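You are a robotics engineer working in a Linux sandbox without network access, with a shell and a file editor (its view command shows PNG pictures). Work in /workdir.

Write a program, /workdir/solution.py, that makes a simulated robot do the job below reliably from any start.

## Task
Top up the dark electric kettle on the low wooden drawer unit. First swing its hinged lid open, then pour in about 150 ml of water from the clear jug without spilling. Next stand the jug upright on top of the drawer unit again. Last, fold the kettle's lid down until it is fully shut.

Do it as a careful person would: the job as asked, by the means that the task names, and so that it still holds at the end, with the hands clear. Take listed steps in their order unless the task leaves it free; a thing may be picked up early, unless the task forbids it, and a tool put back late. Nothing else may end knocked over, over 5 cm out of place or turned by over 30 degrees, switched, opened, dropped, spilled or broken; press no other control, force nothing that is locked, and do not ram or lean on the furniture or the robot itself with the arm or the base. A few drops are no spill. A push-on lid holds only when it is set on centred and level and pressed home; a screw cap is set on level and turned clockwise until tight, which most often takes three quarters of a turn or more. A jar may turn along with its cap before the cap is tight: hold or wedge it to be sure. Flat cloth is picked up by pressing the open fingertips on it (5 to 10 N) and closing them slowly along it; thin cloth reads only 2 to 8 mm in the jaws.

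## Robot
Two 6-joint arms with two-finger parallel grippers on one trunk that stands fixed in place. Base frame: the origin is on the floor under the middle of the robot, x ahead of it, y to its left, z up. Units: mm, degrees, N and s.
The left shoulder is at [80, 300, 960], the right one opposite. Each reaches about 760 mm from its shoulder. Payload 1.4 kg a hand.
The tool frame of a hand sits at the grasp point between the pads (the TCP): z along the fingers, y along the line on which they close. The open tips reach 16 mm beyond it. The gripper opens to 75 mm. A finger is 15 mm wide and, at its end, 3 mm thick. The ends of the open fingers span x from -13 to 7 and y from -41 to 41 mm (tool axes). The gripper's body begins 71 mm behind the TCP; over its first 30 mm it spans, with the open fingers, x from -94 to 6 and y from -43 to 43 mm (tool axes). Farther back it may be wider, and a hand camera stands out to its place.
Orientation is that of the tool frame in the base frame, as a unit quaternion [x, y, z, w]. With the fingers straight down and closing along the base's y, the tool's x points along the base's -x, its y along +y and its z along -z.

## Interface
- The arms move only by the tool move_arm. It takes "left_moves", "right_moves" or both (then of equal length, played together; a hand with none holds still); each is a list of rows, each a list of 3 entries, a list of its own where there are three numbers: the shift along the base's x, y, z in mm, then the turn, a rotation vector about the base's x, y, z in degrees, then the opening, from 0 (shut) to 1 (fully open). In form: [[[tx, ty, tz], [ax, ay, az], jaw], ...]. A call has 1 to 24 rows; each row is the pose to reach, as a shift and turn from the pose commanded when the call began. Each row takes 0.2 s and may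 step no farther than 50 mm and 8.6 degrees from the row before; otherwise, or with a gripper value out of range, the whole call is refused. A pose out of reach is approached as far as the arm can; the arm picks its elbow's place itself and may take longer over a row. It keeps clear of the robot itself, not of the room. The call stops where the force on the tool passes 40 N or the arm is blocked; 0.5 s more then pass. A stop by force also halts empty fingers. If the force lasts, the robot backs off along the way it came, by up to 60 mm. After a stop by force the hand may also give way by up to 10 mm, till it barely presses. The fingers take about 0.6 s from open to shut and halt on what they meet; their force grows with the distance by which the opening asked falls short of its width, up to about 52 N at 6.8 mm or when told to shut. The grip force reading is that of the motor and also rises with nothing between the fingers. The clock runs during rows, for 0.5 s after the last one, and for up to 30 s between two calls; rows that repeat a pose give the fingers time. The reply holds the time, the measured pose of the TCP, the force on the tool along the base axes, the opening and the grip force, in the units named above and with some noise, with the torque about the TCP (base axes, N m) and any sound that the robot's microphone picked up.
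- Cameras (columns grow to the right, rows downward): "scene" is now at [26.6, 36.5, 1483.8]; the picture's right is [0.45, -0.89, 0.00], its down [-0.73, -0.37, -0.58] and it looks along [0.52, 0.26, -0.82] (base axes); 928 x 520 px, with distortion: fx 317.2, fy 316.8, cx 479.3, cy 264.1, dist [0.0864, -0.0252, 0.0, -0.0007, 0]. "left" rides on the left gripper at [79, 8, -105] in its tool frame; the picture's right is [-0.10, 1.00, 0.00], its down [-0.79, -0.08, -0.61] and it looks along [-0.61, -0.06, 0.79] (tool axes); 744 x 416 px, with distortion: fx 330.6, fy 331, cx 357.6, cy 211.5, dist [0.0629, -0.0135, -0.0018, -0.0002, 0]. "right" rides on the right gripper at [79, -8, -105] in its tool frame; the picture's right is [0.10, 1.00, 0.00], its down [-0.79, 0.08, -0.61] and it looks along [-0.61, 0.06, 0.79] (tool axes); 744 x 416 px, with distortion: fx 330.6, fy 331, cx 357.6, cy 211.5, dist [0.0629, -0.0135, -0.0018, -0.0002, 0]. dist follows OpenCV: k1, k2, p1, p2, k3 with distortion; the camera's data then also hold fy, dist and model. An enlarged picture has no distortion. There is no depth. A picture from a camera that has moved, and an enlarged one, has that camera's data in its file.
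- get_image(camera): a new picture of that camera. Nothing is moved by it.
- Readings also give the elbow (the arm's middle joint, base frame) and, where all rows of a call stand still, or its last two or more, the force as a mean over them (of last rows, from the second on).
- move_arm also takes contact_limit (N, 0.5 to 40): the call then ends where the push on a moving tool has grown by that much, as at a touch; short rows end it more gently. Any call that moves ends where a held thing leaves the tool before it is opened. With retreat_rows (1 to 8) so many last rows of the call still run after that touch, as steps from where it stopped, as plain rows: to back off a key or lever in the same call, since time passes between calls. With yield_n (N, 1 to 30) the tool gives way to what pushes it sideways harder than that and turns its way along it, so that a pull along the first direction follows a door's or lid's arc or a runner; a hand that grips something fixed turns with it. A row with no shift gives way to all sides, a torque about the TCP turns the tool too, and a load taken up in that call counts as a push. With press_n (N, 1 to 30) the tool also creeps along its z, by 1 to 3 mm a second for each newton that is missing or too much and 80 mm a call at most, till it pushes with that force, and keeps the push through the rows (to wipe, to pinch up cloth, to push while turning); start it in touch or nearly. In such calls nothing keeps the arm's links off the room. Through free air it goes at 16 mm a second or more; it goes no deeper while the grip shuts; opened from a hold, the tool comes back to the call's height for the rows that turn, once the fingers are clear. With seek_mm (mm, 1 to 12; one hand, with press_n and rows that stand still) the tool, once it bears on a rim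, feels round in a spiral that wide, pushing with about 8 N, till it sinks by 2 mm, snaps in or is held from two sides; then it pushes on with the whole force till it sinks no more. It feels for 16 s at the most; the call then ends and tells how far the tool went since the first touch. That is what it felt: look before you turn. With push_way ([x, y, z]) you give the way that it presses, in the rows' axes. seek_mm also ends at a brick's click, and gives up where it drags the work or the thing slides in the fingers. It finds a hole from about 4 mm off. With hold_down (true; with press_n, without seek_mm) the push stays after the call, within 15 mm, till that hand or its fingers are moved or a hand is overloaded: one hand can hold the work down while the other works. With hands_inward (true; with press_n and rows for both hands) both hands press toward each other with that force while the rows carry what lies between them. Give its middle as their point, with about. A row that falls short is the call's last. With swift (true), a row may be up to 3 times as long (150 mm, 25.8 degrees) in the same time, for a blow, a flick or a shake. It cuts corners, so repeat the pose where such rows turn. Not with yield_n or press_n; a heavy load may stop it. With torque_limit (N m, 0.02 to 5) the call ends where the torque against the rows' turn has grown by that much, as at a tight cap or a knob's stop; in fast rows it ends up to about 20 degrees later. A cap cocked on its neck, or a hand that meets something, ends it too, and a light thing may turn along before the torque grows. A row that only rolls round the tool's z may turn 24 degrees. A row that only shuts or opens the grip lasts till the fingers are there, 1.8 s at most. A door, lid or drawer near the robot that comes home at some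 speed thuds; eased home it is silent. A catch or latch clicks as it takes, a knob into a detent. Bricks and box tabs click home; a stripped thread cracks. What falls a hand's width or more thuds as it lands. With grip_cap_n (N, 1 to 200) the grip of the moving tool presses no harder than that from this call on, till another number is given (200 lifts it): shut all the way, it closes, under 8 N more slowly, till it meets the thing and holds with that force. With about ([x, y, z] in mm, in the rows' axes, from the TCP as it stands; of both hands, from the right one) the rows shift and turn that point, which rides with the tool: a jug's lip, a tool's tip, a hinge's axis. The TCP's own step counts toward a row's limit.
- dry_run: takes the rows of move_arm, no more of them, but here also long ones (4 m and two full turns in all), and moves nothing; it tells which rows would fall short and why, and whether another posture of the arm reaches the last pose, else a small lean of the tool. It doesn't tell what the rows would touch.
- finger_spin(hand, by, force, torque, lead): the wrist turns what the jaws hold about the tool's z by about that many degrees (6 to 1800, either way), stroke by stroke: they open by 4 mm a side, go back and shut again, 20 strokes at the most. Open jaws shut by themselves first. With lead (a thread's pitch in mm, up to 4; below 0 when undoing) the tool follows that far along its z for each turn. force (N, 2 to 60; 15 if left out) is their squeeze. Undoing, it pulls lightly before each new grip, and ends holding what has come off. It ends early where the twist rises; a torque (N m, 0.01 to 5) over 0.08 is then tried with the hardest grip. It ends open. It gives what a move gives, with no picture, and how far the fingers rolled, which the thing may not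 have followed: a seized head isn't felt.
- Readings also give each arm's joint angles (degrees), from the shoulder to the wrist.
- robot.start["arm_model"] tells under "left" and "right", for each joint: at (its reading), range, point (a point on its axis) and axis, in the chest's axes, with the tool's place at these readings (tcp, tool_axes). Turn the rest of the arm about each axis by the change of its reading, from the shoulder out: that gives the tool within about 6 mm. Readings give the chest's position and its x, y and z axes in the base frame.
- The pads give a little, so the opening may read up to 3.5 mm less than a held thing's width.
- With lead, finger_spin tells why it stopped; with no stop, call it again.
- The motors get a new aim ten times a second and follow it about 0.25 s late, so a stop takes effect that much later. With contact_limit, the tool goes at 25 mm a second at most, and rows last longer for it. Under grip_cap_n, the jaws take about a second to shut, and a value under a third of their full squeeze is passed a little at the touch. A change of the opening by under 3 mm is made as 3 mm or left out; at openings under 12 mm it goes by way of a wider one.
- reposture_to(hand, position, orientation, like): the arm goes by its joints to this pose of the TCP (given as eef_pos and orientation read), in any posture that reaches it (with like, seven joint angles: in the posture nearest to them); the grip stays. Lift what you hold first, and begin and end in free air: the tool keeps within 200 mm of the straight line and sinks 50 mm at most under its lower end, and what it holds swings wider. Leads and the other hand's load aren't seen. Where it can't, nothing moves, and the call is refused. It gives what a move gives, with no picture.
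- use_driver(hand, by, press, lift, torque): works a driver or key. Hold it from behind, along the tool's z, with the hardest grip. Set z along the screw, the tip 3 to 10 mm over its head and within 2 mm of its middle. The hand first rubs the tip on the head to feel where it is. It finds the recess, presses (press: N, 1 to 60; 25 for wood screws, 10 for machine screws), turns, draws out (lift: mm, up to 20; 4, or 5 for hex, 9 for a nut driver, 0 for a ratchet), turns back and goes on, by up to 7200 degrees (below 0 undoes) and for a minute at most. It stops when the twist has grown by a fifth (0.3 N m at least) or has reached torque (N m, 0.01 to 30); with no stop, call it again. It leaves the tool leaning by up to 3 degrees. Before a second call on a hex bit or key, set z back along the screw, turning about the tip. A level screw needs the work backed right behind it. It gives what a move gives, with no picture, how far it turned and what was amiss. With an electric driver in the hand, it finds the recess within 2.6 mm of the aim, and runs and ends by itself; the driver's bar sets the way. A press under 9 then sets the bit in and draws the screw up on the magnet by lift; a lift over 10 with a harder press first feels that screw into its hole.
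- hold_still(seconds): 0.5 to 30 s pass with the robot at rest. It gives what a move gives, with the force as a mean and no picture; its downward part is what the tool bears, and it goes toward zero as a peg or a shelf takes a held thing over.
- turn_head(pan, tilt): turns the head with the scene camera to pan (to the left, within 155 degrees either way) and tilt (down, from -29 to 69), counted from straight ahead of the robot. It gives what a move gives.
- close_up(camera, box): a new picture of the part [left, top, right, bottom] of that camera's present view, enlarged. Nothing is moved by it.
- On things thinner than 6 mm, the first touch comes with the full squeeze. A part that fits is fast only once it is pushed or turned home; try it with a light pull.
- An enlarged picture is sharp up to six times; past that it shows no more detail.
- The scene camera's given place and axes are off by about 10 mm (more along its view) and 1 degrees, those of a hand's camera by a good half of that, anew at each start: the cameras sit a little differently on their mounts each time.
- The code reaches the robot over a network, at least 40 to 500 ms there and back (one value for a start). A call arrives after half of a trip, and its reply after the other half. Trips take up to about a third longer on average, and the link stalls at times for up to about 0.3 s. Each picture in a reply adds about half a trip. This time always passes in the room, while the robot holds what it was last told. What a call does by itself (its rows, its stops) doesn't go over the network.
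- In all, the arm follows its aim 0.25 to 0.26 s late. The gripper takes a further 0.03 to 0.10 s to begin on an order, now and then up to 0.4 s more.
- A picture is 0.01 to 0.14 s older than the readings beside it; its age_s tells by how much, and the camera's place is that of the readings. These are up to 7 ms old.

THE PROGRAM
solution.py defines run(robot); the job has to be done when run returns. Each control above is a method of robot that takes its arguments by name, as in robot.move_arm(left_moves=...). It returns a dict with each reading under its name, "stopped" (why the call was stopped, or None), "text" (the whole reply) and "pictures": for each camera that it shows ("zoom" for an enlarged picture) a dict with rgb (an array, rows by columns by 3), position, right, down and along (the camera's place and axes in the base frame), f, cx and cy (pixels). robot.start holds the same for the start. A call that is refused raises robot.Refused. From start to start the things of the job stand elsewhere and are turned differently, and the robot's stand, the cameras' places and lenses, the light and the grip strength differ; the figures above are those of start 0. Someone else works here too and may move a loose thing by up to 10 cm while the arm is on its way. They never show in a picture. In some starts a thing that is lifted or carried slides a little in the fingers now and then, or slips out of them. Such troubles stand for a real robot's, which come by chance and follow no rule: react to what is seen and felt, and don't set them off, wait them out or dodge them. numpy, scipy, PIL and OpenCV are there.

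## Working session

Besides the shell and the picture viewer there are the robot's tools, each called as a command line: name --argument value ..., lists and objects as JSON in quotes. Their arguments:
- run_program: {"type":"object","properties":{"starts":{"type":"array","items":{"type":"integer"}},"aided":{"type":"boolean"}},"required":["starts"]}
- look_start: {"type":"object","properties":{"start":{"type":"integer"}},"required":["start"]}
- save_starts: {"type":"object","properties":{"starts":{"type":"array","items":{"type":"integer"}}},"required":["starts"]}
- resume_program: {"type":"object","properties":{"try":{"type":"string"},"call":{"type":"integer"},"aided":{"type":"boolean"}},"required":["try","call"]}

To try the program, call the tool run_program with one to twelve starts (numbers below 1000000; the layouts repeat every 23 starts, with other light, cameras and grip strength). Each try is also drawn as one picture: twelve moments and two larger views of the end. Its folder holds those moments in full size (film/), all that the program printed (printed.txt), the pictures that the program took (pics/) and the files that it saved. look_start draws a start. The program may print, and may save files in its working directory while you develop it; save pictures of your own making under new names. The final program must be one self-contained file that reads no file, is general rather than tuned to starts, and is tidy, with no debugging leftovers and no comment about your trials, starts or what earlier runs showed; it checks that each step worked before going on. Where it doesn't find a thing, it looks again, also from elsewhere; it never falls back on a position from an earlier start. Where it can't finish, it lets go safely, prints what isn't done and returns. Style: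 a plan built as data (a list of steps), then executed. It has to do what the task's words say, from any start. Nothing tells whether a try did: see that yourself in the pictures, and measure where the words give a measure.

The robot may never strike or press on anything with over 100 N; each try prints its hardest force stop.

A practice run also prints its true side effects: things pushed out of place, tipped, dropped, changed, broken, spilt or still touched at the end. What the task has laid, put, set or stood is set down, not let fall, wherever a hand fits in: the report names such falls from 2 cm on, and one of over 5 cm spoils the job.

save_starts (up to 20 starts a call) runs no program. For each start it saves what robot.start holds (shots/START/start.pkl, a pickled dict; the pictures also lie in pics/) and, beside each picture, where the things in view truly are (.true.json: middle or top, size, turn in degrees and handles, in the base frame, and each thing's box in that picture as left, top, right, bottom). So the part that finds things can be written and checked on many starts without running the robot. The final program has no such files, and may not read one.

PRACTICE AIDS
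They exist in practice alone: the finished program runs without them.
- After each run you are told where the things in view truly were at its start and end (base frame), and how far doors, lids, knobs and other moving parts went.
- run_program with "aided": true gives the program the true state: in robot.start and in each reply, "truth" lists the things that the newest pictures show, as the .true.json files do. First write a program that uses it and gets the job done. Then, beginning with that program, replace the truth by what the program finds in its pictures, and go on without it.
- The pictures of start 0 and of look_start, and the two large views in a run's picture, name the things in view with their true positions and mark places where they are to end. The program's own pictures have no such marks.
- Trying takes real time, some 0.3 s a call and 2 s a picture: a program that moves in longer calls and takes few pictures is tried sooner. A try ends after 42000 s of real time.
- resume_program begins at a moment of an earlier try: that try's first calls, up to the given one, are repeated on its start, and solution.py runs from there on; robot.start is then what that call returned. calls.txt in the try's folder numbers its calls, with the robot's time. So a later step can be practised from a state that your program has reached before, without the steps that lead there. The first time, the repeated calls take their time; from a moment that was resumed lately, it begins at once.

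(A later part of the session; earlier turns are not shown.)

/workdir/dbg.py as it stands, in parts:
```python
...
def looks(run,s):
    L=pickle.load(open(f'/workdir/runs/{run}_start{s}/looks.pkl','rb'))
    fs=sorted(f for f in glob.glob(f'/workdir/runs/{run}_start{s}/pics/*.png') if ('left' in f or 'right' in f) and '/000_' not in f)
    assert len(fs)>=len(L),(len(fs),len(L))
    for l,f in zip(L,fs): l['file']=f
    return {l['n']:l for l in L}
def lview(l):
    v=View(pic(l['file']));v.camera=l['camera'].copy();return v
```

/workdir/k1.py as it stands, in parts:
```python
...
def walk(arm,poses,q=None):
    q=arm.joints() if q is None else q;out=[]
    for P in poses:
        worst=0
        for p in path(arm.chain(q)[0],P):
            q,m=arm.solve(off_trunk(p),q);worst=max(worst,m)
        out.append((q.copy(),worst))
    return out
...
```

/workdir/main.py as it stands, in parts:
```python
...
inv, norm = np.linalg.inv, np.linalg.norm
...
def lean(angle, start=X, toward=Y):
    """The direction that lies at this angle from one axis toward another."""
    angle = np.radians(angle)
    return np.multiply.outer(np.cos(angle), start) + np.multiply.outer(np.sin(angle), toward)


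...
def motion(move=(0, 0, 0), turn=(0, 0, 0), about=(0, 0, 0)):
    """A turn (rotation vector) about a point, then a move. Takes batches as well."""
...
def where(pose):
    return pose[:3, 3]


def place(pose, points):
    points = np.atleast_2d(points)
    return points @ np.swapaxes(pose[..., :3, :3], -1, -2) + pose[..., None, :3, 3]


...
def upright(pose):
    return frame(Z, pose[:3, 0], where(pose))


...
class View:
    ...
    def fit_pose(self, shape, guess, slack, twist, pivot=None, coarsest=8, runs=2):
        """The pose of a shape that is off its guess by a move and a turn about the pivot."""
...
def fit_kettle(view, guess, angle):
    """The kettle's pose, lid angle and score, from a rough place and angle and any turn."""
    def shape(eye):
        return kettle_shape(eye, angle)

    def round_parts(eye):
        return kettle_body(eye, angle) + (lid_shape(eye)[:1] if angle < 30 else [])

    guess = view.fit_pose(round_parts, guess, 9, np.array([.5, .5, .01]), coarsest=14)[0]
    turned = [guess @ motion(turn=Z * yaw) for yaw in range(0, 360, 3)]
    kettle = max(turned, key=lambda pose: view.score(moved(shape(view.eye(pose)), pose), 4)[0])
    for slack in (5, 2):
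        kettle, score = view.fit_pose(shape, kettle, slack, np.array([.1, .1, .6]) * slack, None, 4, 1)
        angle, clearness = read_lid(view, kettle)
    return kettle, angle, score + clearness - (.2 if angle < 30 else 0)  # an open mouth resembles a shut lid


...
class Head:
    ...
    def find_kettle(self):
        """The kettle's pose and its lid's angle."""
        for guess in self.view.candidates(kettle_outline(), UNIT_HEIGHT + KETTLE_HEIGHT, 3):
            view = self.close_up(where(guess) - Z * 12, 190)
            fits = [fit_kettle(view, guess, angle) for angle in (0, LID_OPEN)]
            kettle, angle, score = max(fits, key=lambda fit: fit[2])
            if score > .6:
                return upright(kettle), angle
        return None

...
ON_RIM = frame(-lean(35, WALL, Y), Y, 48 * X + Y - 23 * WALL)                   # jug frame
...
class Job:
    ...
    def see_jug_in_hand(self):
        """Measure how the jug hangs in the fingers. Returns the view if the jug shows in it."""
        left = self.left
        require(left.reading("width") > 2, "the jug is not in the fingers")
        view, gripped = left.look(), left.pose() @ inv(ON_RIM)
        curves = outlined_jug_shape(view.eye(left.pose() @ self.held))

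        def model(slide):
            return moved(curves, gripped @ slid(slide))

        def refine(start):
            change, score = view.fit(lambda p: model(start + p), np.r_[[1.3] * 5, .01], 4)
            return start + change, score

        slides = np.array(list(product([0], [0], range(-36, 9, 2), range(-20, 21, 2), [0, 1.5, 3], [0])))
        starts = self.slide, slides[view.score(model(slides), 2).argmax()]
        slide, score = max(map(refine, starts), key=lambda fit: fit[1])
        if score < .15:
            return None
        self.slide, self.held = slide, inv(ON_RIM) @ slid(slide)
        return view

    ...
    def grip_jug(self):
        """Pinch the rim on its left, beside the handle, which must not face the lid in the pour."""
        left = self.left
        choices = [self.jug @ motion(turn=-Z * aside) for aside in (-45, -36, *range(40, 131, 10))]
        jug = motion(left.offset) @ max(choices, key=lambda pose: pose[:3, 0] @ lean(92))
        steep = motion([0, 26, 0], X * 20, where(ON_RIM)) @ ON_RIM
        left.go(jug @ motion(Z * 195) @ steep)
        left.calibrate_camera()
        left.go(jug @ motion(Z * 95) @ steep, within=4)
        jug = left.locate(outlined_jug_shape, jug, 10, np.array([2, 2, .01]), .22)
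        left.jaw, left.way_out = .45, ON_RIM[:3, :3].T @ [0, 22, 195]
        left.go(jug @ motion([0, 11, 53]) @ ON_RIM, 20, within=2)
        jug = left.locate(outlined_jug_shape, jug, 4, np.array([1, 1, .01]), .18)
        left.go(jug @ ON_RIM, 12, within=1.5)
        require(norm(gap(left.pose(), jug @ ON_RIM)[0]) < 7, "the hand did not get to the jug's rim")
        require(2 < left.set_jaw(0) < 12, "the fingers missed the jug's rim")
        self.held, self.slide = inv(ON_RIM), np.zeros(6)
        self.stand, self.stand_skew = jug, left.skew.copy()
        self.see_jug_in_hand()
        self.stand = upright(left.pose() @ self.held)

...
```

```bash
cd /workdir; python sl.py 034; for s in 42 70 74 76 81 89; do echo -n "$s: "; grep -h -E "kettle angle|by joints" runs/034_start$s/log.txt | awk '{if($1=="by") printf "(BJ %s %s) ",$3,$6; else printf "%.0f:%s ",$3,$5}'; echo; done; grep -A16 ">> grip_jug" runs/034_start74/log.txt | cut -c1-190 | sed 's/lid [0-9.]* K [-0-9. ]*t[0-9]* y[-0-9.]*//'
```

```text
42: (lid -0.3/-0.0) K.44 K.43 k.56 L.50 k.59 pop8 (lid 84.7/85.0) [V268.6 .49] j.45 j.32 j.35 j.34 j.26 j.30 j.31 <tilt 65.5/66> j.30 [V122.0 .27] <tilt 67.6/68> j.31 [V99.4 .21] j.25 j.31 slidez1.6r0.1 [V113.7 .46] (lid 85.0/85.0) k.68 k.58 press12 (lid -0.1/-0.0)
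70: (lid -0.1/-0.0) K.39 K.41 k.54 L.55 k.74 pop16 (lid 84.6/84.4) [V258.3 .49] j.37 j.26 j.30 j.30 j.23 j.24 j.30 <tilt 66.0/65> j.30 [V144.6 .30] <tilt 69.2/69> j.27 [V107.1 .21] j.25 j.27 slidez1.5r-1.2 [V110.5 .45] (lid 84.5/84.3) k.87 k.82 press16 (lid -0.2/-0.0)
74: (lid -0.2/-0.0) K.47 K.44 k.62 L.57 k.71 pop7 (lid 84.6/84.2) [V269.4 .46] j.32 j.30 j.29 j.27 j.22 j.28 j.29 <tilt 65.2/66> j.27 [V140.4 .34] <tilt 67.6/68> j.29 [V110.8 .32] j.23 j.30 slidez-1.5r-9.3 [V112.4 .39] (lid 84.8/84.2) k.67 k.64 press18 (lid 0.3/-0.0)
76: (lid -0.3/-0.0) K.40 K.42 k.58 L.54 k.65 pop13 (lid 84.5/84.4) [V264.9 .55] j.41 j.31 j.29 j.30 j.23 j.29 j.29 <tilt 65.8/66> j.29 [V141.0 .41] <tilt 68.6/69> j.28 [V110.9 .34] j.23 j.29 slidez1.2r0.8 [V113.3 .50] (lid 84.7/84.4) k.69 k.44 press18 (lid -0.3/-0.0)
81: (lid -0.2/-0.0) K.44 K.39 k.57 L.52 k.59 pop8 (lid 84.7/85.0) [V226.4 .44] j.36 j.27 j.29 j.29 j.21 j.22 j.26 <tilt 69.6/69> j.24 [V113.2 .29] <tilt 72.8/72> j.25 [V78.2 .25] j.21 j.27 slidez0.0r-2.2 [V80.8 .42] (lid 84.7/85.0) k.66 k.57 press14 (lid 0.2/-0.0)
89: (lid -0.1/-0.0) K.39 K.38 k.67 L.60 k.66 pop5 (lid 85.0/85.0) [V233.0 .45] j.29 j.19 j.23 j.22 j.21 j.24 j.24 <tilt 69.4/69> j.25 [V105.9 .22] <tilt 72.1/72> j.25 [V77.6 .19] j.18 j.26 slidez3.9r-5.2 [V82.8 .39] (lid 84.8/85.0) k.66 k.73 press14 (lid 0.1/-0.0)
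42: -0:0.71 85:0.58 -0:0.49 85:1.10 -0:0.46 85:1.03 -0:0.40 85:1.06 -0:0.72 86:0.54 
70: -0:0.76 85:0.63 -0:0.52 85:1.08 -0:0.45 82:0.93 -0:0.38 84:1.02 -0:0.72 87:0.62 
74: -0:0.72 87:0.47 -0:0.45 85:1.00 -0:0.42 84:1.00 -0:0.46 85:0.97 0:0.75 90:0.53 
76: -0:0.74 86:0.53 -0:0.53 84:1.06 -0:0.45 84:1.01 -1:0.43 85:1.00 -0:0.73 87:0.48 
81: -0:0.70 67:0.49 -0:0.41 85:0.98 -0:0.45 85:0.99 -0:0.43 85:0.93 0:0.75 67:0.53 
89: -0:0.72 90:0.59 -1:0.40 85:0.99 -0:0.44 85:1.00 -0:0.40 85:0.99 0:0.74 90:0.57 
>> grip_jug #52
   #53 t89.9 l n8 P 413.0 161.2 896.9 F -1.8 1.7 0.3 w74.8 |  J 425.0 110.0 660.0 t0 y-136.0
   #54 t91.6 l n5 P 415.0 160.2 799.6 F -0.3 -0.3 3.1 w74.8 |  J 425.0 110.0 660.0 t0 y-136.0
   look #55 left
   fit outlined_jug_shape sc 0.32 move -0.3 4.3 -6.2 turn 1.4 -0.9 0.0
   #56 t94.6 l n6 P 426.1 165.5 755.7 F 1.8 0.2 1.7 w33.3 |  J 425.0 110.0 660.0 t0 y-136.0
   look #57 left
   fit outlined_jug_shape sc 0.30 move 4.7 -4.3 -2.3 turn -0.2 -1.0 -0.0
   #58 t97.9 l n8 P 440.1 163.1 700.1 F -2.6 0.2 3.2 w33.3 |  J 425.0 110.0 660.0 t0 y-136.0
   #59 t100.2 l n7 P 440.3 163.5 699.4 F -3.1 0.3 2.5 w6.5 |  J 422.0 109.0 662.0 t2 y-138.0
   look #60 left
   fit held_jug_shape sc 0.29 slide 1.7 -0.4 2.5 0.4 2.8
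<< grip_jug None lid 84.6 V 269.4 offL 0.3 -4.4 -10.6 offR -0.1 9.2 8.9 skew 3.6 -2.8 -0.6 |   J 422.0 109.0 662.0 t2 y-138.0
>> lift_jug #60
   #61 t103.2 l n7 P 452.9 151.2 736.1 F 0.1 0.5 -6.7 w6.5 |  J 436.0 100.0 694.0 t2 y-138.0   est J 443.4 105.1 694.3 t1.7
   look #62 left
   fit held_jug_shape sc 0.27 slide 1.7 3.0 3.1 0.6 2.6
```

View /workdir/runs/034_start74/film.png

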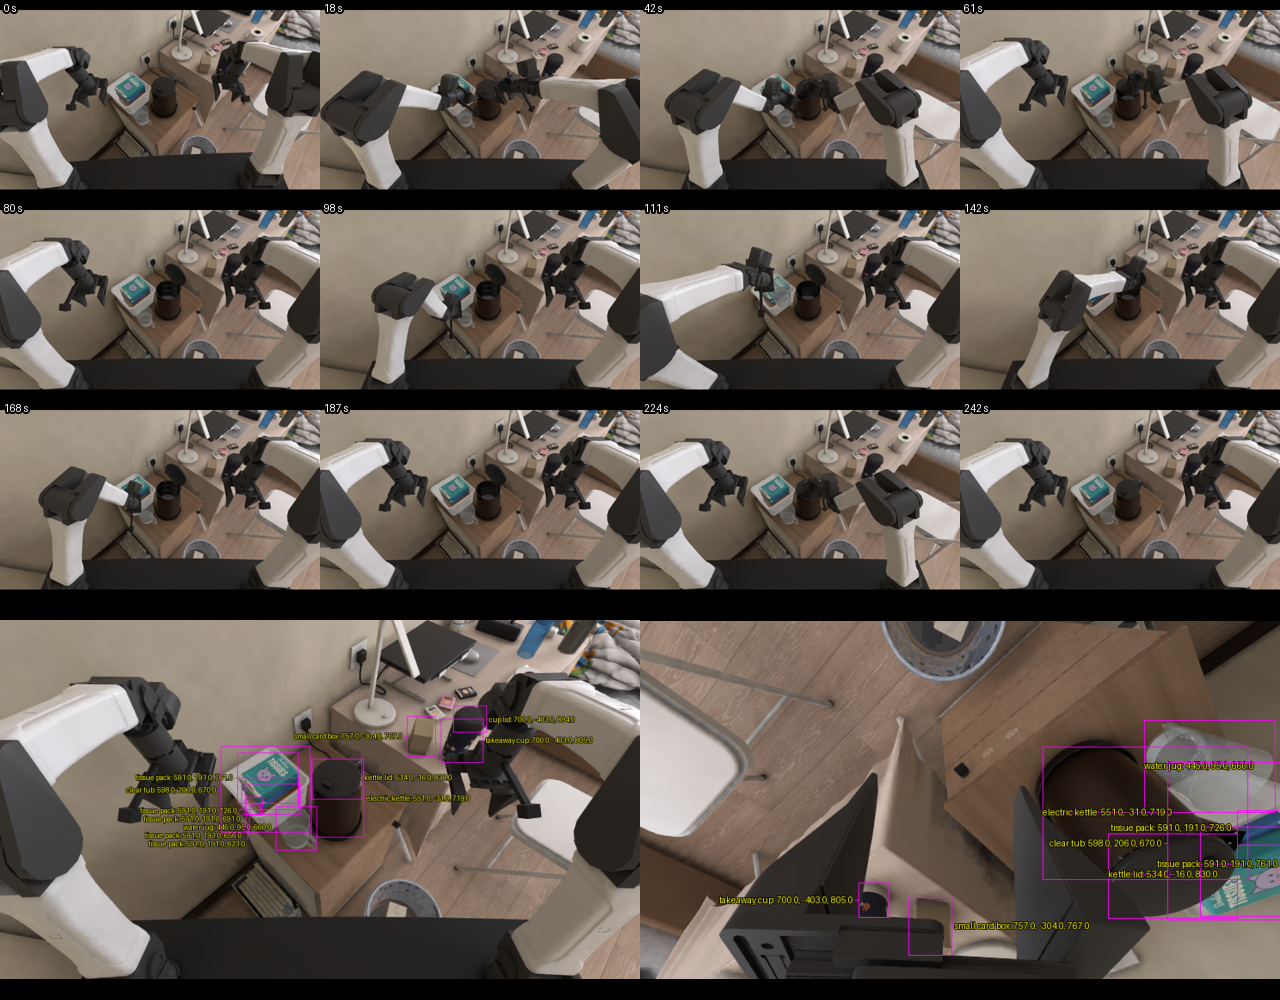

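```bash
cd /workdir && cat > h7.py <<'E'
from dbg import *
from multiprocessing import Pool
def one(d):
    run,s=d[5:8],int(d.split('start')[1]);out=[]
    L=[l for l in looks(run,s).values() if l['step']=='grip_jug'][:2]
    steep=motion([0,26,0],X*20,where(ON_RIM))@ON_RIM
    rng=np.random.default_rng(s)
    for l,rel,slack,tw in zip(L,(motion(Z*95)@steep,motion([0,11,53])@ON_RIM),(10,4),(2,1)):
        v=lview(l);jug=upright(l['tool']@inv(rel));piv=place(l['tool'],[0,0,-165])[0]
        f=lambda g:v.fit_pose(outlined_jug_shape,g,slack,np.array([tw,tw,.01]),piv,14 if slack>6 else 8,3)
        P0,s0=f(jug);row=[s0]
        for dist in (25,50,80):
            P,sc=f(motion(lean(rng.uniform(0,360))*dist)@jug)
            row.append(sc if norm(where(P)-where(P0))>8 else -1)
        out.append(row)
    return out
if __name__=='__main__':
    ds=sorted(glob.glob('runs/03[234]_start*'))
    with Pool(2) as p: A=np.array(p.map(one,ds))
    np.set_printoptions(precision=2)
    for k in (0,1):
        print('true',np.sort(A[:,k,0]))
        for j in (1,2,3): print(' false',np.sort(A[:,k,j])[::-1][:12],(A[:,k,j]<0).sum())
        print(' ratio',np.sort((A[:,k,1:]/A[:,0,:1]).ravel())[::-1][:8],'true ratio',np.sort(A[:,k,0]/A[:,0,0])[:5])
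E
export OMP_NUM_THREADS=1 OPENBLAS_NUM_THREADS=1; time python h7.py
```

```text
true [0.29 0.29 0.3  0.3  0.31 0.32 0.32 0.36 0.36 0.37 0.37 0.37 0.39 0.39 0.4  0.41 0.41 0.41 0.42 0.42]
 false [ 0.11  0.11 -1.   -1.   -1.   -1.   -1.   -1.   -1.   -1.   -1.   -1.  ] 18
 false [ 0.14  0.14  0.12  0.12  0.12  0.11  0.11  0.1   0.1  -1.   -1.   -1.  ] 11
 false [0.35 0.23 0.17 0.16 0.15 0.14 0.14 0.14 0.13 0.12 0.12 0.1 ] 3
 ratio [0.82 0.54 0.46 0.46 0.46 0.45 0.42 0.4 ] true ratio [1. 1. 1. 1. 1.]
true [0.21 0.21 0.23 0.23 0.24 0.24 0.25 0.25 0.25 0.26 0.26 0.26 0.27 0.27 0.28 0.3  0.31 0.31 0.32 0.32]
 false [ 0.2   0.17  0.12 -1.   -1.   -1.   -1.   -1.   -1.   -1.   -1.   -1.  ] 17
 false [0.25 0.21 0.18 0.17 0.14 0.11 0.11 0.11 0.09 0.09 0.07 0.06] 0
 false [0.1  0.08 0.08 0.07 0.07 0.06 0.05 0.05 0.05 0.05 0.04 0.04] 0
 ratio [0.61 0.55 0.5  0.47 0.41 0.4  0.36 0.33] true ratio [0.62 0.64 0.67 0.67 0.67]
real	0m35.460s
user	1m4.296s
sys	0m0.367s
```

```bash
cd /workdir && python - <<'E'
s=open('main.py').read()
def rep(a,b):
    global s
    assert s.count(a)==1,(a,s.count(a))
    s=s.replace(a,b)
rep("return kettle, angle, score + clearness - (.2 if angle < 30 else 0)  # an open mouth resembles a shut lid","return kettle, angle, (score + clearness) / 2")
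rep("if score > .6:\n","if score > .39:\n")
rep("np.array([2, 2, .01]), .22)","np.array([2, 2, .01]), .21)")
rep("np.array([1, 1, .01]), .18)","np.array([1, 1, .01]), .15)")
rep("if score < .15:","if score < .14:")
open('main.py','w').write(s)
import ast,re,collections
t=ast.parse(s);names=set()
for n in ast.walk(t):
    if isinstance(n,(ast.FunctionDef,ast.ClassDef)): names.add(n.name)
    elif isinstance(n,ast.Name) and isinstance(n.ctx,ast.Store): names.add(n.id)
    elif isinstance(n,ast.Attribute) and isinstance(n.ctx,ast.Store): names.add(n.attr)
    elif isinstance(n,ast.arg): names.add(n.arg)
print('single use:',[n for n in names if len(re.findall(r'\b%s\b'%n,s))<2])
E
awk 'length>110' main.py; grep -n -i -E "truth|open\(|pickle|start [0-9]|trial|debug" main.py; cp main.py solution.py; cp main.py cand035.py; python -c "import solution"
```

```text
single use: ['tilt_of']
189:                    trials = random.multivariate_normal(mean, cover, 60 * count)
190:                    merit = self.score(model(trials * spread), scale) - .004 * (trials ** 2).sum(1)
191:                    steps = trials[np.argsort(-merit)[:7 * count]] - mean
718:    def lid_is_open(self):
```

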